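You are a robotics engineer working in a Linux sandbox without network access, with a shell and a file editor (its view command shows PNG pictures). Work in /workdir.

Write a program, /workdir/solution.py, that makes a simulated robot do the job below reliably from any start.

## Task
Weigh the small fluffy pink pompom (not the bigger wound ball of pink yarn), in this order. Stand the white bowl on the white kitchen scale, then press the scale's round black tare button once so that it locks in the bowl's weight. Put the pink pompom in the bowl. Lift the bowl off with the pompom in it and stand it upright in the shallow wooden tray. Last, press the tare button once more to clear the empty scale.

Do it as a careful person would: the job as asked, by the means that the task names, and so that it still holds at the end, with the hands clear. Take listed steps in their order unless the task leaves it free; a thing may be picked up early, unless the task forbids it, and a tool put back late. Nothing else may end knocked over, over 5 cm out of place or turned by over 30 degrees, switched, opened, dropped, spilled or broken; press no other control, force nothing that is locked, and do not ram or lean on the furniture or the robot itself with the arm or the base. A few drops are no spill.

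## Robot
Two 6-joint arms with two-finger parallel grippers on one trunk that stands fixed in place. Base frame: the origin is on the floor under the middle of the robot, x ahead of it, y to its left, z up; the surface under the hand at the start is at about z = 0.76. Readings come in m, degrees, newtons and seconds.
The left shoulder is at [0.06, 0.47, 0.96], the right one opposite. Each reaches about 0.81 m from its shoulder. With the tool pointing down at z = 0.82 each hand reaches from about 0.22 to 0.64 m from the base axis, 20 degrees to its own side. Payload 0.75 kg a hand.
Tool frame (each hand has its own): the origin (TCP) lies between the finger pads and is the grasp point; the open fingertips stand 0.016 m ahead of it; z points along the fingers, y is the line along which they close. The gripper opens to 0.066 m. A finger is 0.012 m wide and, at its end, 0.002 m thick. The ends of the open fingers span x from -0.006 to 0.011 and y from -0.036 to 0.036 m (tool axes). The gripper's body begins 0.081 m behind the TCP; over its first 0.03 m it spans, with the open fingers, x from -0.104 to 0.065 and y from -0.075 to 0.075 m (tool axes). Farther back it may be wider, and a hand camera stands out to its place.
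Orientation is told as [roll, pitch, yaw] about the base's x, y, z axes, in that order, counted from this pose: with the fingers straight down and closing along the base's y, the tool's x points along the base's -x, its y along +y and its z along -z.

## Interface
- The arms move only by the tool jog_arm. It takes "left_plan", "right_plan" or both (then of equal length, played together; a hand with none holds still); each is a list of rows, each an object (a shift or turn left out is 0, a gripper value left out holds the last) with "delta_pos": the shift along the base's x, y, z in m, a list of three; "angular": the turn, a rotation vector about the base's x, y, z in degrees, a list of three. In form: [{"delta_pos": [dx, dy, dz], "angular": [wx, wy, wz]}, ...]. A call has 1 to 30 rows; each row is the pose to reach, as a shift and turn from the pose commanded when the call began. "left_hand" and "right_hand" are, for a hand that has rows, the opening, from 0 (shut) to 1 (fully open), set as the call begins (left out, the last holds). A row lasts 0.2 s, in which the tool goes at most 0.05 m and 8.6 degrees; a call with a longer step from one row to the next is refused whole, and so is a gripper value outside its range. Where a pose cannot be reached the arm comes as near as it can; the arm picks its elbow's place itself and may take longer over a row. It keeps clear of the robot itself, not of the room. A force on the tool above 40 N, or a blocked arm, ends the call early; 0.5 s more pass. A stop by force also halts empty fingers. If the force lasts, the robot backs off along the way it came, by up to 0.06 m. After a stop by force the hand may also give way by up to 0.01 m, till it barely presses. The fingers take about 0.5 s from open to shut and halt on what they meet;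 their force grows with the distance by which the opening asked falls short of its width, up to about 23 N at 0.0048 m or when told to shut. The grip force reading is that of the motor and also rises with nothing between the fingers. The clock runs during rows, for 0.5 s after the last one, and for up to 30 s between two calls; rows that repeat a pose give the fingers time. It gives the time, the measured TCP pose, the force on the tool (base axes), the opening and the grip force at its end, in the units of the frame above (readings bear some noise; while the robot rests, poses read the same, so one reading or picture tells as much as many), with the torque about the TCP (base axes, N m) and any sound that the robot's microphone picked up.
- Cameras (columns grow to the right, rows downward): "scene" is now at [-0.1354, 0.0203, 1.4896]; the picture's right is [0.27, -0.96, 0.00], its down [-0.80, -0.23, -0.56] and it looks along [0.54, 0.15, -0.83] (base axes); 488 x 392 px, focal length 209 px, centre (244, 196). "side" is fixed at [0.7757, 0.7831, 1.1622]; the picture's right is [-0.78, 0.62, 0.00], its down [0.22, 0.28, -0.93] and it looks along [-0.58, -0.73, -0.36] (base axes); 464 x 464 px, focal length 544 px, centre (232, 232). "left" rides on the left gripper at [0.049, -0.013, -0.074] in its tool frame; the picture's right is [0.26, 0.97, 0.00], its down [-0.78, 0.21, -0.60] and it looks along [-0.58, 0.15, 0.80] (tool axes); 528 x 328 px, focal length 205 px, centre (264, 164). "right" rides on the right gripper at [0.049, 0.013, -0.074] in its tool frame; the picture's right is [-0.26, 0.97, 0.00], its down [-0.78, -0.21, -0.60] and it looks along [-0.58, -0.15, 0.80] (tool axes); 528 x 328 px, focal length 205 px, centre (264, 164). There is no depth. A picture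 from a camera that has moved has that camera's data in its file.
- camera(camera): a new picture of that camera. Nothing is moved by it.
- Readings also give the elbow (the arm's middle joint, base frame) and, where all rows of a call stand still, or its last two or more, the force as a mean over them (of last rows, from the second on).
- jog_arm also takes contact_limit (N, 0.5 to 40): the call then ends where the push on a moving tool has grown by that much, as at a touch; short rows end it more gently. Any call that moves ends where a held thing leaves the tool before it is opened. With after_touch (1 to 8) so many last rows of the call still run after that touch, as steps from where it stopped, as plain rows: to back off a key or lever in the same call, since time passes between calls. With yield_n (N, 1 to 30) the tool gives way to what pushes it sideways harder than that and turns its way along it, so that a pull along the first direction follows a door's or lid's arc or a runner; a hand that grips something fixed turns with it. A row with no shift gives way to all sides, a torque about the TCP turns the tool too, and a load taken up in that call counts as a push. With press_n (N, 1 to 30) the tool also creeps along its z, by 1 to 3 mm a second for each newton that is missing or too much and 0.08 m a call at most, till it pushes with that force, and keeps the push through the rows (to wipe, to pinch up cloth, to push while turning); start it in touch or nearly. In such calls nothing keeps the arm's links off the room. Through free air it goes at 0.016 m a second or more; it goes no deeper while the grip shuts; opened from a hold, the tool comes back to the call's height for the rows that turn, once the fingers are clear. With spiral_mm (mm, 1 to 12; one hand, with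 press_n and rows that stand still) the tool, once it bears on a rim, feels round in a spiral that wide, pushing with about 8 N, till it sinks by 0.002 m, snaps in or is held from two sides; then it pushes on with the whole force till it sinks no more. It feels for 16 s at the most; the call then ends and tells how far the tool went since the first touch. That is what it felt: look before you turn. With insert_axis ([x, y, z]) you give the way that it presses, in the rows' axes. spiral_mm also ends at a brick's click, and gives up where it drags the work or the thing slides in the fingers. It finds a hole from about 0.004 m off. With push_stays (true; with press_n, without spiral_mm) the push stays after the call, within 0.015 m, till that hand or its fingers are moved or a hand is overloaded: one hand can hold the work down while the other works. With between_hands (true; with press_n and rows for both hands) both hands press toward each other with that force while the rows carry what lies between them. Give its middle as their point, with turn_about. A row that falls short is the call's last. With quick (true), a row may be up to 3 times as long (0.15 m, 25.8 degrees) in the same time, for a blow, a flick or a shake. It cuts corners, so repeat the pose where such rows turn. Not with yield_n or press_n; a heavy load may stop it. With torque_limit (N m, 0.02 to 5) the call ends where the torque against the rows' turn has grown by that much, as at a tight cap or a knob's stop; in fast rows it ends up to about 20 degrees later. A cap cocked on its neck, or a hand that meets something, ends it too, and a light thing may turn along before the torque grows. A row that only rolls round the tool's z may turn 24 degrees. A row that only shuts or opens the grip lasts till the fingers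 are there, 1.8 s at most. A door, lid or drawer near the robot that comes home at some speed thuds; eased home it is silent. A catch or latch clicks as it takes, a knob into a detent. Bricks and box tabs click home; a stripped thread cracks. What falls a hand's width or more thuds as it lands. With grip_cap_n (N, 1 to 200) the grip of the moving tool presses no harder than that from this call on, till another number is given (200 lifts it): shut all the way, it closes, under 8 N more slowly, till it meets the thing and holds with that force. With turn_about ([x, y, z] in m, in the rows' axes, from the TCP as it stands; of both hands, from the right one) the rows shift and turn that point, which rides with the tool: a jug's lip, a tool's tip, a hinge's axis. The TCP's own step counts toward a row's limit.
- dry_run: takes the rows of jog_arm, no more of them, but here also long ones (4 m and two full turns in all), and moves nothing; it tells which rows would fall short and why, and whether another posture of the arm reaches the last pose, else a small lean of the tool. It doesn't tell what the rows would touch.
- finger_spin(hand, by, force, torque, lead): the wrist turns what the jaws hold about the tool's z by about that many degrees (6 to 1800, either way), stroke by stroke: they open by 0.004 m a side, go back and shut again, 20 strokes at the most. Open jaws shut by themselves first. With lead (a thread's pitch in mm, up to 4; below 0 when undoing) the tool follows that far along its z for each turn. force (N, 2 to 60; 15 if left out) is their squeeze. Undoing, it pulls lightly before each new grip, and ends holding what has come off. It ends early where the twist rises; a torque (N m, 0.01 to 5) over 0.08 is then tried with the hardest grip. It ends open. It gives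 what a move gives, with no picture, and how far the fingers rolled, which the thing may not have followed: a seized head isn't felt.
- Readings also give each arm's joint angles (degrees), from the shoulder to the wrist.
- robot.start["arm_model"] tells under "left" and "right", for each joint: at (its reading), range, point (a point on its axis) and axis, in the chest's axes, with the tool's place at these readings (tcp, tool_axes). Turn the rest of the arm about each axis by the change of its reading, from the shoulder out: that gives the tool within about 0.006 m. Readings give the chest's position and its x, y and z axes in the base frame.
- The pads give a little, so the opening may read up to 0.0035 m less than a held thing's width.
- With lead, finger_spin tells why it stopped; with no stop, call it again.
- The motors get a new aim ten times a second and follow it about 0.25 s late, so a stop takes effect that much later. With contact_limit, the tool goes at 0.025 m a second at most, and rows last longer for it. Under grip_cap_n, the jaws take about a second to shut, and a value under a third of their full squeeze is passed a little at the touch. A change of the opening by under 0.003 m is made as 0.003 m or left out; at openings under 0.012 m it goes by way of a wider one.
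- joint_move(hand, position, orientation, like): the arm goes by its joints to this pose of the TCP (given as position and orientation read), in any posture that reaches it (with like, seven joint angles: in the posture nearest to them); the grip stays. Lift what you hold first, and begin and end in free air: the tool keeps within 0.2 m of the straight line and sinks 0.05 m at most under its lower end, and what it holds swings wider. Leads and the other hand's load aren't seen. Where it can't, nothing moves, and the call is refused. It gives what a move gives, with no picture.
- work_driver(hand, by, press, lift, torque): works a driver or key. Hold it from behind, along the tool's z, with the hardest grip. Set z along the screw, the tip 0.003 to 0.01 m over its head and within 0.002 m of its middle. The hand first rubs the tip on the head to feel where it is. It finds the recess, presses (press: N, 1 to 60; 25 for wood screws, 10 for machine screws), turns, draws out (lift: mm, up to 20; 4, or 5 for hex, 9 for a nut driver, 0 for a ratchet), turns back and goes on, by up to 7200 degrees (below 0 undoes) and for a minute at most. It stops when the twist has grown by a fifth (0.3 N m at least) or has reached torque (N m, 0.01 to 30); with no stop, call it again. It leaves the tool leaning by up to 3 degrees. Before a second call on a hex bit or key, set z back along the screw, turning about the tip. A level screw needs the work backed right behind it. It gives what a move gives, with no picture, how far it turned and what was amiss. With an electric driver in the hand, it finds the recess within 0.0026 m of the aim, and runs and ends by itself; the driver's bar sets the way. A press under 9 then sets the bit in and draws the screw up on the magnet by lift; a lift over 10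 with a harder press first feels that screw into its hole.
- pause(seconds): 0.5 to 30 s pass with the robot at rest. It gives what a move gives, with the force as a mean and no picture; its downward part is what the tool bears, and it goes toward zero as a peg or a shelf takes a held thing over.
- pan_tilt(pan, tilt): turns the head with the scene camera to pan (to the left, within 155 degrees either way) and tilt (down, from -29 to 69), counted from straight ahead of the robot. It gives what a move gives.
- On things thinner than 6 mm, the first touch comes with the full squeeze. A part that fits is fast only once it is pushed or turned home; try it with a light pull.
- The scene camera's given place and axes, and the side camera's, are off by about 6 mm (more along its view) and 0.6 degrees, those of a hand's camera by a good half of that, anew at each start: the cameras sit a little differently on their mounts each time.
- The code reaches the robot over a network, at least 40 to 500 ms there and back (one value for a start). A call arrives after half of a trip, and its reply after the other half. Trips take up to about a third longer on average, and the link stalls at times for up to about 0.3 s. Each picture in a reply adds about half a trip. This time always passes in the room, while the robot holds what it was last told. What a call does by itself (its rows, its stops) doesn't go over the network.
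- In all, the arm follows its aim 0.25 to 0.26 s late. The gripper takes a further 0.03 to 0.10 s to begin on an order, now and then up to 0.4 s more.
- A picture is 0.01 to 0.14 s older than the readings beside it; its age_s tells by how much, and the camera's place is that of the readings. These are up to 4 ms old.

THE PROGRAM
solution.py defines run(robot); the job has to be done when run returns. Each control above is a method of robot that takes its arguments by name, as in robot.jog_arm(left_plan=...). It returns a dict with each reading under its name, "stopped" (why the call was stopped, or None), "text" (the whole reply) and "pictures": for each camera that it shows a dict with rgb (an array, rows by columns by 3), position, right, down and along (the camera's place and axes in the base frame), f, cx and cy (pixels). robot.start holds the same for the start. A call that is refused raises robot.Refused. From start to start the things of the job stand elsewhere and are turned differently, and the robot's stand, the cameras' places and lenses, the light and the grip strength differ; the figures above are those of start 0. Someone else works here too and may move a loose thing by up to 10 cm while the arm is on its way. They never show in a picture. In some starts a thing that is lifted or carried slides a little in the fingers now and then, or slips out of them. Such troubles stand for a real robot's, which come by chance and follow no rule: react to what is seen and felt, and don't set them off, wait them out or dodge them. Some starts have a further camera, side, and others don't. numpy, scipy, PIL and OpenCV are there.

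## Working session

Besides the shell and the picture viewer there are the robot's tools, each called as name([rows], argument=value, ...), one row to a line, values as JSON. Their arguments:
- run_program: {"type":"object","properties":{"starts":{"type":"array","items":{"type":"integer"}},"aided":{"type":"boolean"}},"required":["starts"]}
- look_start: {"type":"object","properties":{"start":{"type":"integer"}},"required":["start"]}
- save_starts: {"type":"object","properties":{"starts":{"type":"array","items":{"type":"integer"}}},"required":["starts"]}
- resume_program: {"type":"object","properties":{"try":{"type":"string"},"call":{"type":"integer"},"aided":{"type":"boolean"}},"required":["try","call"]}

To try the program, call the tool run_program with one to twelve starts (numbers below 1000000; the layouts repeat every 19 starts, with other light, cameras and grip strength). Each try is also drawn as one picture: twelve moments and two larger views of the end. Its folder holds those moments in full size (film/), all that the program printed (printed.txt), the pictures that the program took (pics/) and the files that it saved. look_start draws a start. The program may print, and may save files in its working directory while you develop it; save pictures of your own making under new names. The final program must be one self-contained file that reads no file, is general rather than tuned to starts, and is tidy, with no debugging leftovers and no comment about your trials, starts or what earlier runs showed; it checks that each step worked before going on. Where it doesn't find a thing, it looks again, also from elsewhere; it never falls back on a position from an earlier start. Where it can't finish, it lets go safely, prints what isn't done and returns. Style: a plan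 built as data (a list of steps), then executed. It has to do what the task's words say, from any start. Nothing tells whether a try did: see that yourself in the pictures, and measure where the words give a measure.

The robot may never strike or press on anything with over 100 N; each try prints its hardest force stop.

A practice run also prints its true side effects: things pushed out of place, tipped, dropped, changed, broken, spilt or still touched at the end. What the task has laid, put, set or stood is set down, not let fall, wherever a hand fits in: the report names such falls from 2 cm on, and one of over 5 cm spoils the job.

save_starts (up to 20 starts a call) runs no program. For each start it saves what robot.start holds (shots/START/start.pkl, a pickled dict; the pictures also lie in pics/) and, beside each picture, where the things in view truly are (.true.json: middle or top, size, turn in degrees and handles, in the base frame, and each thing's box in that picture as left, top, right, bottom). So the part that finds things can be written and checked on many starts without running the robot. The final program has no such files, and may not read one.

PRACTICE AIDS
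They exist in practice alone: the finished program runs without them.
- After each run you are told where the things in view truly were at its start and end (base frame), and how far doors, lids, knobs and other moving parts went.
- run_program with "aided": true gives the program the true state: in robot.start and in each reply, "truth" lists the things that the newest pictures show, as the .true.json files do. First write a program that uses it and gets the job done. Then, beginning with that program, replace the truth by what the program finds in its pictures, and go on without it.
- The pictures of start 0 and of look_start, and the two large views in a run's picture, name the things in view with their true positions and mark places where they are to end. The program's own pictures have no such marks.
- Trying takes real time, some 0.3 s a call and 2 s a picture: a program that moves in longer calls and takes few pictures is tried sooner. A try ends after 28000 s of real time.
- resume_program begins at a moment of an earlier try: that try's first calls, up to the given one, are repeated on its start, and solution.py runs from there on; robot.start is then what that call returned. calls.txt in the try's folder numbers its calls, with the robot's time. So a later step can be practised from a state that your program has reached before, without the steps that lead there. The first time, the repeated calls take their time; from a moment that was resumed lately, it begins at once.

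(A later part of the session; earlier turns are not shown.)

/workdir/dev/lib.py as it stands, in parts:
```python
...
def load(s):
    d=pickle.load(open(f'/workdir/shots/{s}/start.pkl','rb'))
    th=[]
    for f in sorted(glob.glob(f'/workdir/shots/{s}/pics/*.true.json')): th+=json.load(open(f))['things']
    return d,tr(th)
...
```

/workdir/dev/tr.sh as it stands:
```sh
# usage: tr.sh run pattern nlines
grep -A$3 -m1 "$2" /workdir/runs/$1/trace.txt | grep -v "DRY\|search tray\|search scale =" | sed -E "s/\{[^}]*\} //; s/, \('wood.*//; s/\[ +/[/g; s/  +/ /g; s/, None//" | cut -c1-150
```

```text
truly, at the end (base frame, m): cereal bowl middle [0.394, 0.323, 0.798], turned 5.0 degrees; kitchen scale pan top [0.448, 0.0, 0.778], turned -90.0 degrees; kitchen scale tare button middle [0.344, -0.055, 0.779], slid to -0.0 (shut 0.0, open 0.002); pompom middle [0.397, 0.319, 0.792]; bowl top [0.394, 0.323, 0.772], turned 5.0 degrees; wooden tray top [0.398, 0.32, 0.763], turned 166.0 degrees; pompom tie middle [0.389, 0.342, 0.778]; wooden tray middle [0.398, 0.32, 0.775], turned 166.0 degrees; pompom maker half middle [0.55, 0.51, 0.785], turned -78.0 degrees; red first upper arch middle [0.544, 0.505, 0.782], turned to 0.0 degrees (shut 0.0, open 180.0); index card middle [0.525, -0.405, 0.761], turned -87.0 degrees; red first lower arch middle [0.544, 0.505, 0.771], turned to 0.0 degrees (shut 0.0, open 180.0); ink pad middle [0.565, -0.55, 0.768], turned -90.0 degrees; orange first upper arch middle [0.549, 0.654, 0.781], turned to 0.0 degrees (shut 0.0, open 180.0); rubber stamp middle [0.63, -0.445, 0.798], turned -84.0 degrees; pompom maker half middle [0.565, 0.655, 0.785], turned -98.0 degrees
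truly, parts that move: kitchen scale tare button slides from 0 (shut) to 2 (open) mm: -0 at the start, -0 to 2 on the way, -0 at the end; cream second upper arch turns from 0 (shut) to 180 (open) degrees: 168 at the start, 168 to 168 on the way, 168 at the end; cream second lower arch turns from 0 (shut) to 180 (open) degrees: 168 at the start, 168 to 168 on the way, 168 at the end; red first upper arch turns from 0 (shut) to 180 (open) degrees: 0 at the start, 0 to 0 on the way, 0 at the end; red first lower arch turns from 0 (shut) to 180 (open) degrees: 0 at the start, 0 to 0 on the way, 0 at the end; orange first upper arch turns from 0 (shut) to 180 (open) degrees: 0 at the start, 0 to 0 on the way, 0 at the end; yarn winder spindle turns from 0 (shut) to 360 (open) degrees: 0 at the start, 0 to 0 on the way, 0 at the end; cream first upper arch turns from 0 (shut) to 180 (open) degrees: 172 at the start, 172 to 172 on the way, 172 at the end
Trying to stand the bowl on the scale: the bowl hangs loose in the fingers.
Done: stand the bowl on the scale.
Done: tare the scale with the bowl on it.
Done: put the pompom in the bowl.
Done: stand the bowl in the tray.
Done: clear the empty scale.

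start 4: the program ran to its end; ended at 208 s after 160 calls; force stops 0; side effects: none; picture: runs/014_start4/film.png
truly, at the start (base frame, m): cereal bowl middle [0.389, -0.167, 0.794], turned 104.0 degrees; kitchen scale pan top [0.448, 0.05, 0.778], turned -90.0 degrees; kitchen scale tare button middle [0.344, -0.005, 0.779], slid to -0.0 (shut 0.0, open 0.002); pompom middle [0.424, 0.197, 0.78]; bowl top [0.389, -0.167, 0.768], turned 104.0 degrees; wooden tray top [0.39, 0.425, 0.763], turned 75.0 degrees; pompom tie middle [0.479, 0.197, 0.764]; kitchen scale middle [0.43, 0.05, 0.769], turned -90.0 degrees; cream second upper arch middle [0.589, 0.26, 0.781], turned to 168.0 degrees (shut 0.0, open 180.0); cream second lower arch middle [0.589, 0.26, 0.772], turned to 168.0 degrees (shut 0.0, open 180.0); wooden tray middle [0.39, 0.425, 0.775], turned 75.0 degrees; pompom middle [0.659, 0.198, 0.786]; pompom maker half middle [0.672, 0.264, 0.785], turned 1.0 degrees; pompom hanging loop middle [0.675, 0.149, 0.765]; pompom maker middle [0.672, 0.264, 0.768], turned 1.0 degrees; loose yarn middle [0.657, -0.221, 0.773]
truly, at the end (base frame, m): cereal bowl middle [0.386, 0.426, 0.798], turned 132.0 degrees; kitchen scale pan top [0.448, 0.05, 0.778], turned -90.0 degrees; kitchen scale tare button middle [0.344, -0.005, 0.779], slid to -0.0 (shut 0.0, open 0.002); pompom middle [0.367, 0.439, 0.793]; bowl top [0.386, 0.426, 0.772], turned 132.0 degrees; wooden tray top [0.39, 0.425, 0.763], turned 75.0 degrees; pompom tie middle [0.376, 0.455, 0.786]; wooden tray middle [0.39, 0.425, 0.775], turned 75.0 degrees; index card middle [0.525, -0.355, 0.761], turned -87.0 degrees; ink pad middle [0.565, -0.5, 0.768], turned -90.0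 degrees; pompom maker half middle [0.55, 0.56, 0.785], turned -78.0 degrees; red first upper arch middle [0.544, 0.555, 0.782], turned to 0.0 degrees (shut 0.0, open 180.0); red first lower arch middle [0.544, 0.555, 0.771], turned to 0.0 degrees (shut 0.0, open 180.0); rubber stamp middle [0.63, -0.395, 0.798], turned -84.0 degrees; cream second upper arch middle [0.589, 0.26, 0.781], turned to 168.0 degrees (shut 0.0, open 180.0); cream second lower arch middle [0.589, 0.26, 0.772], turned to 168.0 degrees (shut 0.0, open 180.0)
truly, parts that move: kitchen scale tare button slides from 0 (shut) to 2 (open) mm: -0 at the start, -0 to 2 on the way, -0 at the end; cream second upper arch turns from 0 (shut) to 180 (open) degrees: 168 at the start, 168 to 168 on the way, 168 at the end; cream second lower arch turns from 0 (shut) to 180 (open) degrees: 168 at the start, 168 to 168 on the way, 168 at the end; red first upper arch turns from 0 (shut) to 180 (open) degrees: 0 at the start, 0 to 0 on the way, 0 at the end; red first lower arch turns from 0 (shut) to 180 (open) degrees: 0 at the start, 0 to 0 on the way, 0 at the end; yarn winder spindle turns from 0 (shut) to 360 (open) degrees: 0 at the start, 0 to 0 on the way, 0 at the end; cream first upper arch turns from 0 (shut) to 180 (open) degrees: 172 at the start, 172 to 172 on the way, 172 at the end; cream first lower arch turns from 0 (shut) to 180 (open) degrees: 172 at the start, 172 to 172 on the way, 172 at the end
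Done: stand the bowl on the scale.
Done: tare the scale with the bowl on it.
Done: put the pompom in the bowl.
Trying to stand the bowl in the tray: the bowl has left the fingers.
Done: stand the bowl in the tray.
Done: clear the empty scale.

start 12: the program ran to its end; ended at 200 s after 163 calls; force stops 0; side effects: none; picture: runs/014_start12/film.png
truly, at the start (base frame, m): cereal bowl middle [0.437, -0.184, 0.794], turned 90.0 degrees; kitchen scale pan top [0.448, 0.0, 0.778], turned -90.0 degrees; kitchen scale tare button middle [0.344, -0.055, 0.779], slid to -0.0 (shut 0.0, open 0.002); pompom middle [0.424, 0.147, 0.78]; bowl top [0.437, -0.184, 0.768], turned 90.0 degrees; wooden tray top [0.329, 0.423, 0.763], turned 116.0 degrees; pompom tie middle [0.479, 0.147, 0.764]; kitchen scale middle [0.43, 0.0, 0.769], turned -90.0 degrees; cream second upper arch middle [0.589, 0.21, 0.781], turned to 168.0 degrees (shut 0.0, open 180.0); cream second lower arch middle [0.589, 0.21, 0.772], turned to 168.0 degrees (shut 0.0, open 180.0); wooden tray middle [0.329, 0.423, 0.775], turned 116.0 degrees; pompom middle [0.659, 0.148, 0.786]; pompom maker half middle [0.672, 0.214, 0.785], turned 1.0 degrees; pompom maker middle [0.672, 0.214, 0.768], turned 1.0 degrees; pompom hanging loop middle [0.675, 0.099, 0.765]; index card middle [0.525, -0.405, 0.761], turned -87.0 degrees
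truly, at the end (base frame, m): cereal bowl middle [0.331, 0.428, 0.798], turned 109.0 degrees; kitchen scale pan top [0.448, -0.001, 0.778], turned -90.0 degrees; kitchen scale tare button middle [0.344, -0.056, 0.779], slid to -0.0 (shut 0.0, open 0.002); pompom middle [0.34, 0.438, 0.791]; bowl top [0.331, 0.428, 0.772], turned 109.0 degrees; wooden tray top [0.329, 0.423, 0.763], turned 116.0 degrees; pompom tie middle [0.328, 0.461, 0.782]; wooden tray middle [0.329, 0.423, 0.775], turned 116.0 degrees; pompom maker half middle [0.55, 0.51, 0.785], turned -78.0 degrees; red first upper arch middle [0.544, 0.505, 0.782], turned to 0.0 degrees (shut 0.0, open 180.0); index card middle [0.525, -0.405, 0.761], turned -87.0 degrees; red first lower arch middle [0.544, 0.505, 0.771], turned to 0.0 degrees (shut 0.0, open 180.0); red second upper arch middle [0.556, 0.515, 0.782], turned to -0.0 degrees (shut 0.0, open 180.0); pompom maker middle [0.55, 0.51, 0.768], turned -78.0 degrees; ink pad middle [0.565, -0.55, 0.768], turned -90.0 degrees; orange first upper arch middle [0.549, 0.654, 0.781], turned to 0.0 degrees (shut 0.0, open 180.0)
truly, parts that move: kitchen scale tare button slides from 0 (shut) to 2 (open) mm: -0 at the start, -0 to 1.9 on the way, -0 at the end; cream second upper arch turns from 0 (shut) to 180 (open) degrees: 168 at the start, 168 to 168 on the way, 168 at the end; cream second lower arch turns from 0 (shut) to 180 (open) degrees: 168 at the start, 168 to 168 on the way, 168 at the end; red first upper arch turns from 0 (shut) to 180 (open) degrees: 0 at the start, 0 to 0 on the way, 0 at the end; red first lower arch turns from 0 (shut) to 180 (open) degrees: 0 at the start, 0 to 0 on the way, 0 at the end; red second upper arch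 turns from 0 (shut) to 180 (open) degrees: -0 at the start, -0 to -0 on the way, -0 at the end; yarn winder spindle turns from 0 (shut) to 360 (open) degrees: 0 at the start, 0 to 0 on the way, 0 at the end; cream first upper arch turns from 0 (shut) to 180 (open) degrees: 172 at the start, 172 to 172 on the way, 172 at the end
Done: stand the bowl on the scale.
Done: tare the scale with the bowl on it.
Done: put the pompom in the bowl.
Trying to stand the bowl in the tray: the bowl has left the fingers.
Done: stand the bowl in the tray.
Done: clear the empty scale.

start 13: the program ran to its end; ended at 228 s after 167 calls; force stops 0; side effects: none; picture: runs/014_start13/film.png
truly, at the start (base frame, m): cereal bowl middle [0.355, -0.185, 0.794], turned -10.0 degrees; kitchen scale pan top [0.448, 0.05, 0.778], turned -90.0 degrees; kitchen scale tare button middle [0.344, -0.005, 0.779], slid to -0.0 (shut 0.0, open 0.002); pompom middle [0.424, 0.197, 0.78]; bowl top [0.355, -0.185, 0.768], turned -10.0 degrees; wooden tray top [0.354, 0.441, 0.763], turned 129.0 degrees; kitchen scale middle [0.43, 0.05, 0.769], turned -90.0 degrees; pompom tie middle [0.479, 0.197, 0.764]; index card middle [0.525, -0.355, 0.761], turned -87.0 degrees; loose yarn middle [0.657, -0.221, 0.773]; wooden tray middle [0.354, 0.441, 0.775], turned 129.0 degrees
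truly, at the end (base frame, m): cereal bowl middle [0.351, 0.447, 0.798], turned -5.0 degrees; kitchen scale pan top [0.448, 0.05, 0.778], turned -90.0 degrees; kitchen scale tare button middle [0.344, -0.005, 0.779], slid to -0.0 (shut 0.0, open 0.002); pompom middle [0.356, 0.46, 0.792]; bowl top [0.351, 0.447, 0.772], turned -5.0 degrees; wooden tray top [0.35, 0.439, 0.763], turned 128.0 degrees; pompom tie middle [0.365, 0.436, 0.777]; wooden tray middle [0.35, 0.439, 0.775], turned 128.0 degrees; index card middle [0.525, -0.355, 0.761], turned -87.0 degrees; pompom maker half middle [0.55, 0.56, 0.785], turned -78.0 degrees; red first upper arch middle [0.544, 0.555, 0.782], turned to 0.0 degrees (shut 0.0, open 180.0); red first lower arch middle [0.544, 0.555, 0.771], turned to 0.0 degrees (shut 0.0, open 180.0); ink pad middle [0.565, -0.5, 0.768], turned -90.0 degrees; red second upper arch middle [0.556, 0.565, 0.782], turned to -0.0 degrees (shut 0.0, open 180.0); red second lower arch middle [0.556, 0.565, 0.771], turned to -0.0 degrees (shut 0.0, open 180.0); pompom maker middle [0.55, 0.56, 0.768], turned -78.0 degrees
truly, parts that move: kitchen scale tare button slides from 0 (shut) to 2 (open) mm: -0 at the start, -0 to 2 on the way, -0 at the end; red first upper arch turns from 0 (shut) to 180 (open) degrees: 0 at the start, 0 to 0 on the way, 0 at the end; red first lower arch turns from 0 (shut) to 180 (open) degrees: 0 at the start, 0 to 0 on the way, 0 at the end; red second upper arch turns from 0 (shut) to 180 (open) degrees: -0 at the start, -0 to -0 on the way, -0 at the end; red second lower arch turns from 0 (shut) to 180 (open) degrees: -0 at the start, -0 to -0 on the way, -0 at the end; yarn winder spindle turns from 0 (shut) to 360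 (open) degrees: 0 at the start, 0 to 0 on the way, 0 at the end; cream second upper arch turns from 0 (shut) to 180 (open) degrees: 168 at the start, 168 to 168 on the way, 168 at the end; cream second lower arch turns from 0 (shut) to 180 (open) degrees: 168 at the start, 168 to 168 on the way, 168 at the end
Trying to stand the bowl on the scale: the bowl isn't where it was.
Done: stand the bowl on the scale.
Done: tare the scale with the bowl on it.
Done: put the pompom in the bowl.
Trying to stand the bowl in the tray: the bowl has left the fingers.
Done: stand the bowl in the tray.
Done: clear the empty scale.

start 16: the program ran to its end; ended at 200 s after 165 calls; force stops 0; side effects: none; picture: runs/014_start16/film.png
truly, at the start (base frame, m): cereal bowl middle [0.345, -0.24, 0.794], turned 60.0 degrees; kitchen scale pan top [0.448, 0.0, 0.778], turned -90.0 degrees; kitchen scale tare button middle [0.344, -0.055, 0.779], slid to -0.0 (shut 0.0, open 0.002); pompom middle [0.424, 0.147, 0.78]; bowl top [0.345, -0.24, 0.768], turned 60.0 degrees; wooden tray top [0.295, 0.258, 0.763], turned -80.0 degrees; kitchen scale middle [0.43, 0.0, 0.769], turned -90.0 degrees; wooden tray middle [0.295, 0.258, 0.775], turned -80.0 degrees; pompom tie middle [0.479, 0.147, 0.764]; index card middle [0.525, -0.405, 0.761], turned -87.0 degrees; loose yarn middle [0.657, -0.271, 0.773]
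truly, at the end (base frame, m): cereal bowl middle [0.298, 0.252, 0.798], turned 18.0 degrees; kitchen scale pan top [0.448, 0.0, 0.778], turned -90.0 degrees; kitchen scale tare button middle [0.344, -0.055, 0.779], slid to -0.0 (shut 0.0, open 0.002); pompom middle [0.294, 0.255, 0.791]; bowl top [0.298, 0.252, 0.772], turned 18.0 degrees; wooden tray top [0.299, 0.256, 0.763], turned -79.0 degrees; pompom tie middle [0.314, 0.281, 0.786]; wooden tray middle [0.299, 0.256, 0.775], turned -79.0 degrees; pompom maker half middle [0.55, 0.51, 0.785], turned -78.0 degrees; red first upper arch middle [0.544, 0.505, 0.782], turned to 0.0 degrees (shut 0.0, open 180.0); red first lower arch middle [0.544, 0.505, 0.771], turned to 0.0 degrees (shut 0.0, open 180.0); index card middle [0.525, -0.405, 0.761], turned -87.0 degrees; ink pad middle [0.565, -0.55, 0.768], turned -90.0 degrees; orange first upper arch middle [0.549, 0.654, 0.781], turned to 0.0 degrees (shut 0.0, open 180.0); rubber stamp middle [0.63, -0.445, 0.798], turned -84.0 degrees; pompom maker half middle [0.565, 0.655, 0.785], turned -98.0 degrees
truly, parts that move: kitchen scale tare button slides from 0 (shut) to 2 (open) mm: -0 at the start, -0 to 2 on the way, -0 at the end; red first upper arch turns from 0 (shut) to 180 (open) degrees: 0 at the start, 0 to 0 on the way, 0 at the end; red first lower arch turns from 0 (shut) to 180 (open) degrees: 0 at the start, 0 to 0 on the way, 0 at the end; orange first upper arch turns from 0 (shut) to 180 (open) degrees: 0 at the start, 0 to 0 on the way, 0 at the end; yarn winder spindle turns from 0 (shut) to 360 (open) degrees: 0 at the start, 0 to 0 on the way, 0 at the end; cream second upper arch turns from 0 (shut) to 180 (open) degrees: 168 at the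 start, 168 to 168 on the way, 168 at the end; cream second lower arch turns from 0 (shut) to 180 (open) degrees: 168 at the start, 168 to 168 on the way, 168 at the end; cream first upper arch turns from 0 (shut) to 180 (open) degrees: 172 at the start, 172 to 172 on the way, 172 at the end
Done: stand the bowl on the scale.
Done: tare the scale with the bowl on it.
Done: put the pompom in the bowl.
Trying to stand the bowl in the tray: the bowl has left the fingers.
Done: stand the bowl in the tray.
Done: clear the empty scale.

start 15: the program ran to its end; ended at 295 s after 200 calls; force stops 0; side effects: none; picture: runs/014_start15/film.png
truly, at the start (base frame, m): cereal bowl middle [0.365, -0.218, 0.794], turned 17.0 degrees; kitchen scale pan top [0.448, 0.0, 0.778], turned -90.0 degrees; kitchen scale tare button middle [0.344, -0.055, 0.779], slid to -0.0 (shut 0.0, open 0.002); pompom middle [0.424, 0.147, 0.78]; bowl top [0.365, -0.218, 0.768], turned 17.0 degrees; wooden tray top [0.329, 0.376, 0.763], turned -3.0 degrees; kitchen scale middle [0.43, 0.0, 0.769], turned -90.0 degrees; pompom tie middle [0.479, 0.147, 0.764]; wooden tray middle [0.329, 0.376, 0.775], turned -3.0 degrees; index card middle [0.525, -0.405, 0.761], turned -87.0 degrees; loose yarn middle [0.657, -0.271, 0.773]; cream second upper arch middle [0.589, 0.21, 0.781], turned to 168.0 degrees (shut 0.0, open 180.0); cream second lower arch middle [0.589, 0.21, 0.772], turned to 168.0 degrees (shut 0.0, open 180.0)
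truly, at the end (base frame, m): cereal bowl middle [0.298, 0.382, 0.798], turned 9.0 degrees; kitchen scale pan top [0.448, 0.0, 0.778], turned -90.0 degrees; kitchen scale tare button middle [0.344, -0.055, 0.779], slid to -0.0 (shut 0.0, open 0.002); pompom middle [0.301, 0.359, 0.793]; bowl top [0.298, 0.382, 0.772], turned 9.0 degrees; wooden tray top [0.327, 0.381, 0.763], turned -2.0 degrees; pompom tie middle [0.306, 0.374, 0.777]; wooden tray middle [0.327, 0.381, 0.775], turned -2.0 degrees; pompom maker half middle [0.55, 0.51, 0.785], turned -78.0 degrees; red first upper arch middle [0.544, 0.505, 0.782], turned to 0.0 degrees (shut 0.0, open 180.0); index card middle [0.525, -0.405, 0.761], turned -87.0 degrees; ink pad middle [0.565, -0.55, 0.768], turned -90.0 degrees; orange first upper arch middle [0.549, 0.654, 0.781], turned to 0.0 degrees (shut 0.0, open 180.0); pompom maker half middle [0.565, 0.655, 0.785], turned -98.0 degrees; rubber stamp middle [0.63, -0.445, 0.798], turned -84.0 degrees; orange first lower arch middle [0.549, 0.654, 0.772], turned to 0.0 degrees (shut 0.0, open 180.0)
truly, parts that move: kitchen scale tare button slides from 0 (shut) to 2 (open) mm: -0 at the start, -0 to 2 on the way, -0 at the end; cream second upper arch turns from 0 (shut) to 180 (open) degrees: 168 at the start, 168 to 168 on the way, 168 at the end; cream second lower arch turns from 0 (shut) to 180 (open) degrees: 168 at the start, 168 to 168 on the way, 168 at the end; red first upper arch turns from 0 (shut) to 180 (open) degrees: 0 at the start, 0 to 0 on the way, 0 at the end; orange first upper arch turns from 0 (shut) to 180 (open) degrees: 0 at the start, 0 to 0 on the way, 0 at the end; orange first lower arch turns from 0 (shut) to 180 (open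) degrees: 0 at the start, 0 to 0 on the way, 0 at the end; yarn winder spindle turns from 0 (shut) to 360 (open) degrees: 0 at the start, 0 to 0 on the way, 0 at the end; cream first upper arch turns from 0 (shut) to 180 (open) degrees: 172 at the start, 172 to 172 on the way, 172 at the end
Done: stand the bowl on the scale.
Done: tare the scale with the bowl on it.
Done: put the pompom in the bowl.
Trying to stand the bowl in the tray: the bowl hangs loose in the fingers.
Trying to stand the bowl in the tray: the bowl isn't where it was.
Done: stand the bowl in the tray.
Done: clear the empty scale.

start 17: the program ran to its end; ended at 229 s after 160 calls; force stops 0; side effects: none; picture: runs/014_start17/film.png
truly, at the start (base frame, m): cereal bowl middle [0.371, -0.209, 0.794], turned 13.0 degrees; kitchen scale pan top [0.448, 0.0, 0.778], turned -90.0 degrees; kitchen scale tare button middle [0.344, -0.055, 0.779], slid to -0.0 (shut 0.0, open 0.002); pompom middle [0.424, 0.147, 0.78]; bowl top [0.371, -0.209, 0.768], turned 13.0 degrees; wooden tray top [0.311, 0.34, 0.763], turned -83.0 degrees; kitchen scale middle [0.43, 0.0, 0.769], turned -90.0 degrees; pompom tie middle [0.479, 0.147, 0.764]; wooden tray middle [0.311, 0.34, 0.775], turned -83.0 degrees; index card middle [0.525, -0.405, 0.761], turned -87.0 degrees; loose yarn middle [0.657, -0.271, 0.773]; cream second upper arch middle [0.589, 0.21, 0.781], turned to 168.0 degrees (shut 0.0, open 180.0); cream second lower arch middle [0.589, 0.21, 0.772], turned to 168.0 degrees (shut 0.0, open 180.0); pompom middle [0.659, 0.148, 0.786]; rubber stamp middle [0.63, -0.445, 0.798], turned -84.0 degrees; pompom maker half middle [0.672, 0.214, 0.785], turned 1.0 degrees
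truly, at the end (base frame, m): cereal bowl middle [0.317, 0.347, 0.798], turned 23.0 degrees; kitchen scale pan top [0.448, 0.0, 0.778], turned -90.0 degrees; kitchen scale tare button middle [0.344, -0.055, 0.779], slid to -0.0 (shut 0.0, open 0.002); pompom middle [0.309, 0.351, 0.792]; bowl top [0.317, 0.347, 0.772], turned 23.0 degrees; wooden tray top [0.311, 0.34, 0.763], turned -83.0 degrees; pompom tie middle [0.335, 0.346, 0.779]; wooden tray middle [0.311, 0.34, 0.775], turned -83.0 degrees; pompom maker half middle [0.55, 0.51, 0.785], turned -78.0 degrees; red first upper arch middle [0.544, 0.505, 0.782], turned to 0.0 degrees (shut 0.0, open 180.0); index card middle [0.525, -0.405, 0.761], turned -87.0 degrees; red first lower arch middle [0.544, 0.505, 0.771], turned to 0.0 degrees (shut 0.0, open 180.0); red second upper arch middle [0.556, 0.515, 0.782], turned to -0.0 degrees (shut 0.0, open 180.0); pompom maker middle [0.55, 0.51, 0.768], turned -78.0 degrees; ink pad middle [0.565, -0.55, 0.768], turned -90.0 degrees; rubber stamp middle [0.63, -0.445, 0.798], turned -84.0 degrees
truly, parts that move: kitchen scale tare button slides from 0 (shut) to 2 (open) mm: -0 at the start, -0 to 2 on the way, -0 at the end; cream second upper arch turns from 0 (shut) to 180 (open) degrees: 168 at the start, 168 to 168 on the way, 168 at the end; cream second lower arch turns from 0 (shut) to 180 (open) degrees: 168 at the start, 168 to 168 on the way, 168 at the end; red first upper arch turns from 0 (shut) to 180 (open) degrees: 0 at the start, 0 to 0 on the way, 0 at the end; red first lower arch turns from 0 (shut) to 180 (open) degrees: 0 at the start, 0 to 0 on the way, 0 at the end; red second upper arch turns from 0 (shut) to 180 (open) degrees: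 -0 at the start, -0 to -0 on the way, -0 at the end; orange first upper arch turns from 0 (shut) to 180 (open) degrees: 0 at the start, 0 to 0 on the way, 0 at the end; yarn winder spindle turns from 0 (shut) to 360 (open) degrees: 0 at the start, 0 to 0 on the way, 0 at the end
Done: stand the bowl on the scale.
Done: tare the scale with the bowl on it.
Trying to put the pompom in the bowl: the pompom has left the fingers.
Done: put the pompom in the bowl.
Done: stand the bowl in the tray.
Done: clear the empty scale.

start 18: the program ran to its end; ended at 186 s after 150 calls; force stops 0; side effects: none; picture: runs/014_start18/film.png
truly, at the start (base frame, m): cereal bowl middle [0.37, -0.181, 0.794], turned 170.0 degrees; kitchen scale pan top [0.448, 0.05, 0.778], turned -90.0 degrees; kitchen scale tare button middle [0.344, -0.005, 0.779], slid to -0.0 (shut 0.0, open 0.002); pompom middle [0.424, 0.197, 0.78]; bowl top [0.37, -0.181, 0.768], turned 170.0 degrees; wooden tray top [0.327, 0.44, 0.763], turned -68.0 degrees; kitchen scale middle [0.43, 0.05, 0.769], turned -90.0 degrees; pompom tie middle [0.479, 0.197, 0.764]; wooden tray middle [0.327, 0.44, 0.775], turned -68.0 degrees; cream second upper arch middle [0.589, 0.26, 0.781], turned to 168.0 degrees (shut 0.0, open 180.0); cream second lower arch middle [0.589, 0.26, 0.772], turned to 168.0 degrees (shut 0.0, open 180.0); loose yarn middle [0.657, -0.221, 0.773]; index card middle [0.525, -0.355, 0.761], turned -87.0 degrees; pompom middle [0.659, 0.198, 0.786]
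truly, at the end (base frame, m): cereal bowl middle [0.326, 0.448, 0.798], turned 155.0 degrees; kitchen scale pan top [0.448, 0.05, 0.778], turned -90.0 degrees; kitchen scale tare button middle [0.344, -0.005, 0.779], slid to -0.0 (shut 0.0, open 0.002); pompom middle [0.328, 0.453, 0.794]; bowl top [0.326, 0.448, 0.772], turned 155.0 degrees; wooden tray top [0.327, 0.44, 0.763], turned -68.0 degrees; pompom tie middle [0.323, 0.44, 0.777]; wooden tray middle [0.327, 0.44, 0.775], turned -68.0 degrees; index card middle [0.525, -0.355, 0.761], turned -87.0 degrees; ink pad middle [0.565, -0.5, 0.768], turned -90.0 degrees; pompom maker half middle [0.55, 0.56, 0.785], turned -78.0 degrees; red first upper arch middle [0.544, 0.555, 0.782], turned to 0.0 degrees (shut 0.0, open 180.0); red first lower arch middle [0.544, 0.555, 0.771], turned to 0.0 degrees (shut 0.0, open 180.0); red second upper arch middle [0.556, 0.565, 0.782], turned to -0.0 degrees (shut 0.0, open 180.0); red second lower arch middle [0.556, 0.565, 0.771], turned to -0.0 degrees (shut 0.0, open 180.0); rubber stamp middle [0.63, -0.395, 0.798], turned -84.0 degrees
truly, parts that move: kitchen scale tare button slides from 0 (shut) to 2 (open) mm: -0 at the start, -0 to 2 on the way, -0 at the end; cream second upper arch turns from 0 (shut) to 180 (open) degrees: 168 at the start, 168 to 168 on the way, 168 at the end; cream second lower arch turns from 0 (shut) to 180 (open) degrees: 168 at the start, 168 to 168 on the way, 168 at the end; red first upper arch turns from 0 (shut) to 180 (open) degrees: 0 at the start, 0 to 0 on the way, 0 at the end; red first lower arch turns from 0 (shut) to 180 (open) degrees: 0 at the start, 0 to 0 on the way, 0 at the end; red second upper arch turns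 from 0 (shut) to 180 (open) degrees: -0 at the start, -0 to -0 on the way, -0 at the end; red second lower arch turns from 0 (shut) to 180 (open) degrees: -0 at the start, -0 to -0 on the way, -0 at the end; yarn winder spindle turns from 0 (shut) to 360 (open) degrees: 0 at the start, 0 to 0 on the way, 0 at the end
Done: stand the bowl on the scale.
Done: tare the scale with the bowl on it.
Trying to put the pompom in the bowl: the pompom has left the fingers.
Done: put the pompom in the bowl.
Done: stand the bowl in the tray.
Done: clear the empty scale.

start 1: the program ran to its end; ended at 212 s after 157 calls; force stops 0; side effects: none; picture: runs/014_start1/film.png
truly, at the start (base frame, m): cereal bowl middle [0.477, -0.179, 0.794], turned -10.0 degrees; kitchen scale pan top [0.448, 0.05, 0.778], turned -90.0 degrees; kitchen scale tare button middle [0.344, -0.005, 0.779], slid to -0.0 (shut 0.0, open 0.002); pompom middle [0.424, 0.197, 0.78]; bowl top [0.477, -0.179, 0.768], turned -10.0 degrees; wooden tray top [0.363, 0.422, 0.763], turned 172.0 degrees; kitchen scale middle [0.43, 0.05, 0.769], turned -90.0 degrees; pompom tie middle [0.479, 0.197, 0.764]; wooden tray middle [0.363, 0.422, 0.775], turned 172.0 degrees; cream second upper arch middle [0.589, 0.26, 0.781], turned to 168.0 degrees (shut 0.0, open 180.0); cream second lower arch middle [0.589, 0.26, 0.772], turned to 168.0 degrees (shut 0.0, open 180.0)
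truly, at the end (base frame, m): cereal bowl middle [0.365, 0.424, 0.798], turned 29.0 degrees; kitchen scale pan top [0.448, 0.05, 0.778], turned -90.0 degrees; kitchen scale tare button middle [0.344, -0.005, 0.779], slid to -0.0 (shut 0.0, open 0.002); pompom middle [0.368, 0.424, 0.793]; bowl top [0.365, 0.424, 0.772], turned 29.0 degrees; wooden tray top [0.363, 0.422, 0.763], turned 172.0 degrees; pompom tie middle [0.37, 0.413, 0.778]; wooden tray middle [0.363, 0.422, 0.775], turned 172.0 degrees; index card middle [0.525, -0.355, 0.761], turned -87.0 degrees; pompom maker half middle [0.55, 0.56, 0.785], turned -78.0 degrees; red first upper arch middle [0.544, 0.555, 0.782], turned to 0.0 degrees (shut 0.0, open 180.0); ink pad middle [0.565, -0.5, 0.768], turned -90.0 degrees; red first lower arch middle [0.544, 0.555, 0.771], turned to 0.0 degrees (shut 0.0, open 180.0); red second upper arch middle [0.556, 0.565, 0.782], turned to -0.0 degrees (shut 0.0, open 180.0); cream second upper arch middle [0.589, 0.26, 0.781], turned to 168.0 degrees (shut 0.0, open 180.0); rubber stamp middle [0.63, -0.395, 0.798], turned -84.0 degrees
truly, parts that move: kitchen scale tare button slides from 0 (shut) to 2 (open) mm: -0 at the start, -0 to 2 on the way, -0 at the end; cream second upper arch turns from 0 (shut) to 180 (open) degrees: 168 at the start, 168 to 168 on the way, 168 at the end; cream second lower arch turns from 0 (shut) to 180 (open) degrees: 168 at the start, 168 to 168 on the way, 168 at the end; red first upper arch turns from 0 (shut) to 180 (open) degrees: 0 at the start, 0 to 0 on the way, 0 at the end; red first lower arch turns from 0 (shut) to 180 (open) degrees: 0 at the start, 0 to 0 on the way, 0 at the end; red second upper arch turns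 from 0 (shut) to 180 (open) degrees: -0 at the start, -0 to -0 on the way, -0 at the end; yarn winder spindle turns from 0 (shut) to 360 (open) degrees: 0 at the start, 0 to 0 on the way, 0 at the end; yarn winder crank turns from 0 (shut) to 360 (open) degrees: 0 at the start, 0 to 0 on the way, 0 at the end
Done: stand the bowl on the scale.
Done: tare the scale with the bowl on it.
Trying to put the pompom in the bowl: the pompom has left the fingers.
Done: put the pompom in the bowl.
Done: stand the bowl in the tray.
Done: clear the empty scale.
```

```bash
cd /workdir && grep -c "click" runs/014*/trace.txt | tr '\n' ' '; grep -n -B22 -A22 "doesn't show zero" runs/014_start8/trace.txt | grep -v "DRY\|search tray\|search scale =\|search pompom\|seated" | sed -E "s/^[0-9]+-//; s/, \('wood.*//; s/\[ +/[/g; s/  +/ /g; s/, None//" | cut -c1-215
```

```text
runs/014_start1/trace.txt:2 runs/014_start11/trace.txt:2 runs/014_start12/trace.txt:2 runs/014_start13/trace.txt:2 runs/014_start15/trace.txt:2 runs/014_start16/trace.txt:2 runs/014_start17/trace.txt:2 runs/014_start18/trace.txt:2 runs/014_start2/trace.txt:2 runs/014_start4/trace.txt:2 runs/014_start8/trace.txt:3 runs/014_start9/trace.txt:2 78 PIC right [('cere', [0.45, -0.001, 0.812], 0), ('pomp', [0.424, 0.147, 0.78])
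 search scale's button = S([0.4277 -0.0123 0.7595] yaw-6 tilt0 slant[1. 1.] s0.96 v1.00)
79 t100 r d [0 -12 1] [2 1 -6] {} -> [0.3329, -0.0714, 0.8808] F [11.7, 17.9, -2.5] w 0.0 26 
80 t100 r d [-2 -1 15] [1 0 -1] {} -> [0.3323, -0.0714, 0.8943] F [8.6, 13.3, -4.2] w 0.0 26 
 text_width = 0.048
81 t102 r d [3 8 -63] [-1 -1 0] {} -> [0.3366, -0.0639, 0.8519] F [4.6, 2.5, 6.2] w 0.0 26 
82 t102 r d [-2 1 -21] [-2 1 0] {} -> [0.3324, -0.0677, 0.8258] F [-8.8, -15.1, 1.7] w 0.0 25 
83 t103 r d [3 4 6] [1 -1 0] {} -> [0.3348, -0.0622, 0.831] F [-4.5, -8.1, 2.2] w 0.0 26 
84 PIC right [('cere', [0.45, -0.001, 0.812], 0), ('pomp', [0.424, 0.147, 0.78])
 search scale's button = S([0.4334 -0.0168 0.7587] yaw-7 tilt0 slant[2. 1.] s0.89 v0.94)
85 t107 r d [11 4 -70] [2 1 -1] {'contact_limit': 8} -> [0.3413, -0.0542, 0.7946] F [-3.9, -5.4, -0.9] w 0.0 26 ['heard: click', 'stopped in row 12 (right hand): the force on the tool changed by as much as was asked
86 t108 r d [-6 -22 100] [0 1 -1] {} -> [0.3336, -0.0758, 0.8815] F [2.0, 4.8, -7.4] w 0.0 26 
87 t109 r d [2 -1 13] [1 -1 0] {} -> [0.3361, -0.0771, 0.8945] F [1.5, 3.5, -8.1] w 0.0 26 
89 PIC right [('cere', [0.45, -0.001, 0.812], 0), ('pomp', [0.424, 0.147, 0.78])
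 search scale's button = S([0.4305 -0.0137 0.7602] yaw-6 tilt0 slant[2. 1.] s0.96 v1.00)
 text_width = 0.047
91 PIC right [('cere', [0.45, -0.001, 0.812], 0), ('pomp', [0.424, 0.147, 0.78])
 search scale's button = S([0.4308 -0.0132 0.7605] yaw-6 tilt0 slant[2. 2.] s0.94 v1.00)
 text_width = 0.047
93 PIC right [('cere', [0.45, -0.001, 0.812], 0), ('pomp', [0.424, 0.147, 0.78])
 search scale's button = S([0.4312 -0.0142 0.7601] yaw-6 tilt0 slant[2. 2.] s0.96 v1.00)
 text_width = 0.046
140: !! SETBACK the display doesn't show zero
94 t118 r d [-36 -343 153] [-8 5 -9] {'right_hand': 1.0} -> [0.3008, -0.4163, 1.0612] F [0.7, 0.2, -9.1] w 0.066 0 
96 PIC scene [('cere', [0.45, -0.001, 0.812], 0), ('pomp', [0.424, 0.147, 0.78])
 search bowl = S([0.4415 0.0017 0.7861] yaw-1 tilt0 slant[0. -0.] s0.96 v1.00)
 choose right = P([0.3385 -0.052 0.781 ] [5. -6. 15.])
98 t123 r d [32 352 -165] [4 -5 15] {'right_hand': 0.0} -> [0.3318, -0.0705, 0.9005] F [-8.7, -15.1, -0.7] w 0.0 24 
99 t124 r d [1 6 -4] [0 1 0] {'right_hand': 0.0} -> [0.3335, -0.0637, 0.8965] F [-9.6, -15.6, -1.6] w 0.0 24 
100 PIC right [('cere', [0.45, -0.001, 0.812], 0), ('pomp', [0.424, 0.147, 0.78])
 search scale's button = S([0.4281 -0.0132 0.7597] yaw-5 tilt0 slant[2. 1.] s0.98 v1.00)
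101 t125 r d [-1 -11 -1] [2 2 -5] {} -> [0.3318, -0.0722, 0.8837] F [11.0, 16.1, -2.2] w 0.0 24 
102 t126 r d [0 -3 12] [1 -1 -1] {} -> [0.3315, -0.0749, 0.894] F [11.1, 16.8, -1.4] w 0.0 24 
 text_width = 0.047
103 t127 r d [4 10 -62] [-1 -1 0] {} -> [0.3383, -0.0649, 0.8503] F [2.0, 0.3, 5.7] w 0.0 25 
104 t128 r d [-3 0 -19] [-2 1 1] {} -> [0.3343, -0.068, 0.8287] F [-5.6, -9.0, 3.2] w 0.0 25 
105 t129 r d [1 3 3] [0 0 0] {} -> [0.3347, -0.0651, 0.8296] F [-9.1, -15.5, 2.3] w 0.0 25 
106 PIC right [('cere', [0.45, -0.001, 0.812], 0), ('pomp', [0.424, 0.147, 0.78])
 search scale's button = S([0.433 -0.0173 0.7599] yaw-7 tilt0 slant[1. 0.] s0.84 v0.90)
107 t131 r d [11 6 -67] [2 0 -1] {'contact_limit': 8} -> [0.3391, -0.062, 0.7951] F [1.2, 1.8, -1.5] w 0.0 25 ['heard: click', 'stopped in row 9 (right hand): the force on the tool changed by as much as was asked; t
```

```bash
cd /workdir && for r in 9 15; do bash dev/tr.sh 014_start$r "FAULT" 75 | grep "PIC\|search bowl\|SET\|choose" | cut -c1-110; echo; done
```

```text
 !! SETBACK the bowl has left the fingers
33 PIC scene [('cere', [0.377, -0.135, 0.794], 0), ('pomp', [0.424, 0.147, 0.78])
 search bowl = S([0.3928 -0.1443 0.7631] yaw-0 tilt0 slant[0. -0.] s0.75 v1.00)
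 choose right = P([0.4388 -0.0698 0.829 ] [19. 0. -21.])
 choose right = P([0.388 -0.2145 0.811 ] [19. 0. -6.])
38 PIC right [('cere', [0.377, -0.135, 0.794], 0), ('pomp', [0.424, 0.147, 0.78])
 search bowl = S([0.3793 -0.1342 0.7593] yaw0 tilt0 slant[-2. 1.] s0.81 v0.46)
42 PIC right [('cere', [0.341, -0.173, 0.794], 0), ('pomp', [0.424, 0.147, 0.78])
 search bowl = S([0.3406 -0.1709 0.7616] yaw-0 tilt0 slant[-4. -0.] s0.89 v0.40)
 !! SETBACK the bowl isn't where it was
46 PIC scene [('cere', [0.341, -0.173, 0.794], 0), ('pomp', [0.424, 0.147, 0.78])
 search bowl = S([0.3431 -0.1753 0.7742] yaw-0 tilt0 slant[-0. -0.] s1.00 v1.00)
 choose right = P([0.4391 -0.0709 0.829 ] [19. 0. -21.])
 choose right = P([0.3589 -0.2489 0.811 ] [19. 0. 4.])
52 PIC right [('cere', [0.341, -0.173, 0.794], 0), ('pomp', [0.424, 0.147, 0.78])
 search bowl = S([0.3419 -0.1729 0.76 ] yaw-0 tilt0 slant[-3. 0.] s0.76 v0.47)
57 PIC right [('cere', [0.341, -0.173, 0.794], 0), ('pomp', [0.424, 0.147, 0.78])
 search bowl = S([0.3394 -0.1731 0.7599] yaw-0 tilt0 slant[-2. -1.] s0.90 v0.40)
59 PIC right [('cere', [0.341, -0.173, 0.794], 0), ('pomp', [0.424, 0.147, 0.78])
 search bowl = S([0.3384 -0.1731 0.7606] yaw-0 tilt0 slant[-2. -2.] s1.00 v0.25)
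63 PIC right [('cere', [0.34, -0.174, 0.838], 5), ('pomp', [0.424, 0.147, 0.78])
70 PIC right [('cere', [0.45, -0.002, 0.837], 6), ('pomp', [0.424, 0.147, 0.78])
71 PIC scene [('cere', [0.45, -0.002, 0.837], 6), ('pomp', [0.424, 0.147, 0.78])
 search bowl = S([0.4641 -0.0031 0.8055] yaw0 tilt0 slant[-0. 0.] s0.80 v0.81)

 !! SETBACK the bowl hangs loose in the fingers
137 PIC scene [('cere', [0.366, 0.29, 0.824], 0), ('pomp', [0.378, 0.285, 0.817])
 search bowl = S([0.3941 0.2946 0.7606] yaw-0 tilt0 slant[0. 0.] s0.66 v1.00)
 choose left = P([0.2898 0.4277 0.815 ] [-19. 0. 41.])
 choose left = P([0.3796 0.3633 0.811 ] [-19. -0. 12.])
142 PIC left [('cere', [0.366, 0.29, 0.824], 0), ('pomp', [0.378, 0.285, 0.817])
 search bowl = S([0.3886 0.2964 0.7667] yaw-0 tilt0 slant[-14. -2.] s0.85 v0.36)
145 PIC left [('cere', [0.366, 0.29, 0.824], 0), ('pomp', [0.378, 0.285, 0.817])
 search bowl = S([0.395 0.2924 0.7719] yaw-0 tilt0 slant[-13. -5.] s0.69 v0.42)
147 PIC left [('cere', [0.366, 0.248, 0.806], 28), ('pomp', [0.367, 0.228, 0.791])
 search bowl = None
 !! SETBACK the bowl isn't where it was
151 PIC scene [('cere', [0.366, 0.248, 0.806], 28), ('pomp', [0.368, 0.228, 0.791])
 search bowl = S([0.3763 0.2587 0.7834] yaw-2 tilt30 slant[0. 0.] s0.84 v1.00)
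 choose left = P([0.2908 0.4281 0.815 ] [-19. -0. 41.])
 choose left = P([0.3488 0.2938 0.8406] [5. -18. 23.])
156 PIC left [('cere', [0.366, 0.248, 0.806], 28), ('pomp', [0.368, 0.228, 0.791])
 search bowl = S([0.3766 0.2851 0.7744] yaw3 tilt30 slant[-6. 8.] s0.92 v0.56)
161 PIC left [('cere', [0.366, 0.248, 0.806], 28), ('pomp', [0.368, 0.228, 0.791])
 search bowl = S([0.3755 0.2782 0.7758] yaw8 tilt30 slant[-6. 7.] s0.92 v0.38)
166 PIC left [('cere', [0.366, 0.248, 0.806], 28), ('pomp', [0.368, 0.228, 0.791])
 search bowl = S([0.3738 0.2819 0.7749] yaw8 tilt30 slant[-7. 5.] s0.95 v0.35)
172 PIC left [('cere', [0.352, 0.275, 0.846], 7), ('pomp', [0.351, 0.251, 0.84])
```

```bash
cd /workdir && python3 - <<'EOF'
import pickle,cv2,numpy as np
s,log=pickle.load(open('runs/014_start8/rec.pkl','rb'))
ims=[]
for i in (78,84,89,93,106):
    ims.append(log[i-1][2]['pictures']['right']['rgb'][...,::-1])
k=next(i for i in range(108,120) if log[i-1][0]=='camera'); ims.append(log[k-1][2]['pictures']['right']['rgb'][...,::-1])
ims=[cv2.resize(x,None,fx=1.5,fy=1.5,interpolation=cv2.INTER_CUBIC)[:330] for x in ims]
cv2.imwrite('/tmp/v.png',np.vstack([np.hstack(ims[k:k+2]) for k in range(0,6,2)]))
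print(log[84][2]['text']); print(log[84][1]['right_plan'][-1],len(log[84][1]['right_plan']))
EOF
```

```text
time_s: 106.7
left_position: [0.3003, 0.4223, 1.0558]
left_orientation: [-1.0, -0.3, 0.1]
left_ft_force: [0.5, -0.6, 0.0]
left_torque: [0.03, 0.06, 0.03]
left_width: 0.066
left_finger_force: 0.1
left_joint angles: [10.4, -21.9, 0.0, 112.9, 1.0, 88.6, 10.4]
left_elbow: [0.004, 0.4799, 1.261]
right_position: [0.3413, -0.0542, 0.7946]
right_orientation: [7.0, -6.4, 8.9]
right_ft_force: [-3.9, -5.4, -0.9]
right_torque: [0.27, -0.28, 0.01]
right_width: 0.0
right_finger_force: 25.7
right_joint angles: [55.9, 36.3, 0.0, 89.4, 0.2, 44.9, 46.4]
right_elbow: [0.1869, -0.2831, 1.167]
right joints allow a turn about the tool's z of: [130.0, -220.0]
chest position: [0.0, -0.0, 0.9601]
chest axes: [[1.0, 0.0, 0.0], [0.0, 1.0, 0.0], [0.0, 0.0, 1.0]]
head pan, tilt: [-0.1, 58.0]
heard: click
stopped in row 12 (right hand): the force on the tool changed by as much as was asked; the commanded pose now lies on the row's line, as far along as the tool got
{'delta_pos': [0.010885968571012428, 0.004186722840677455, -0.06984331193823778], 'angular': [1.8805169758700309, 0.8592704126030418, -0.7720506677136626]} 15
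```

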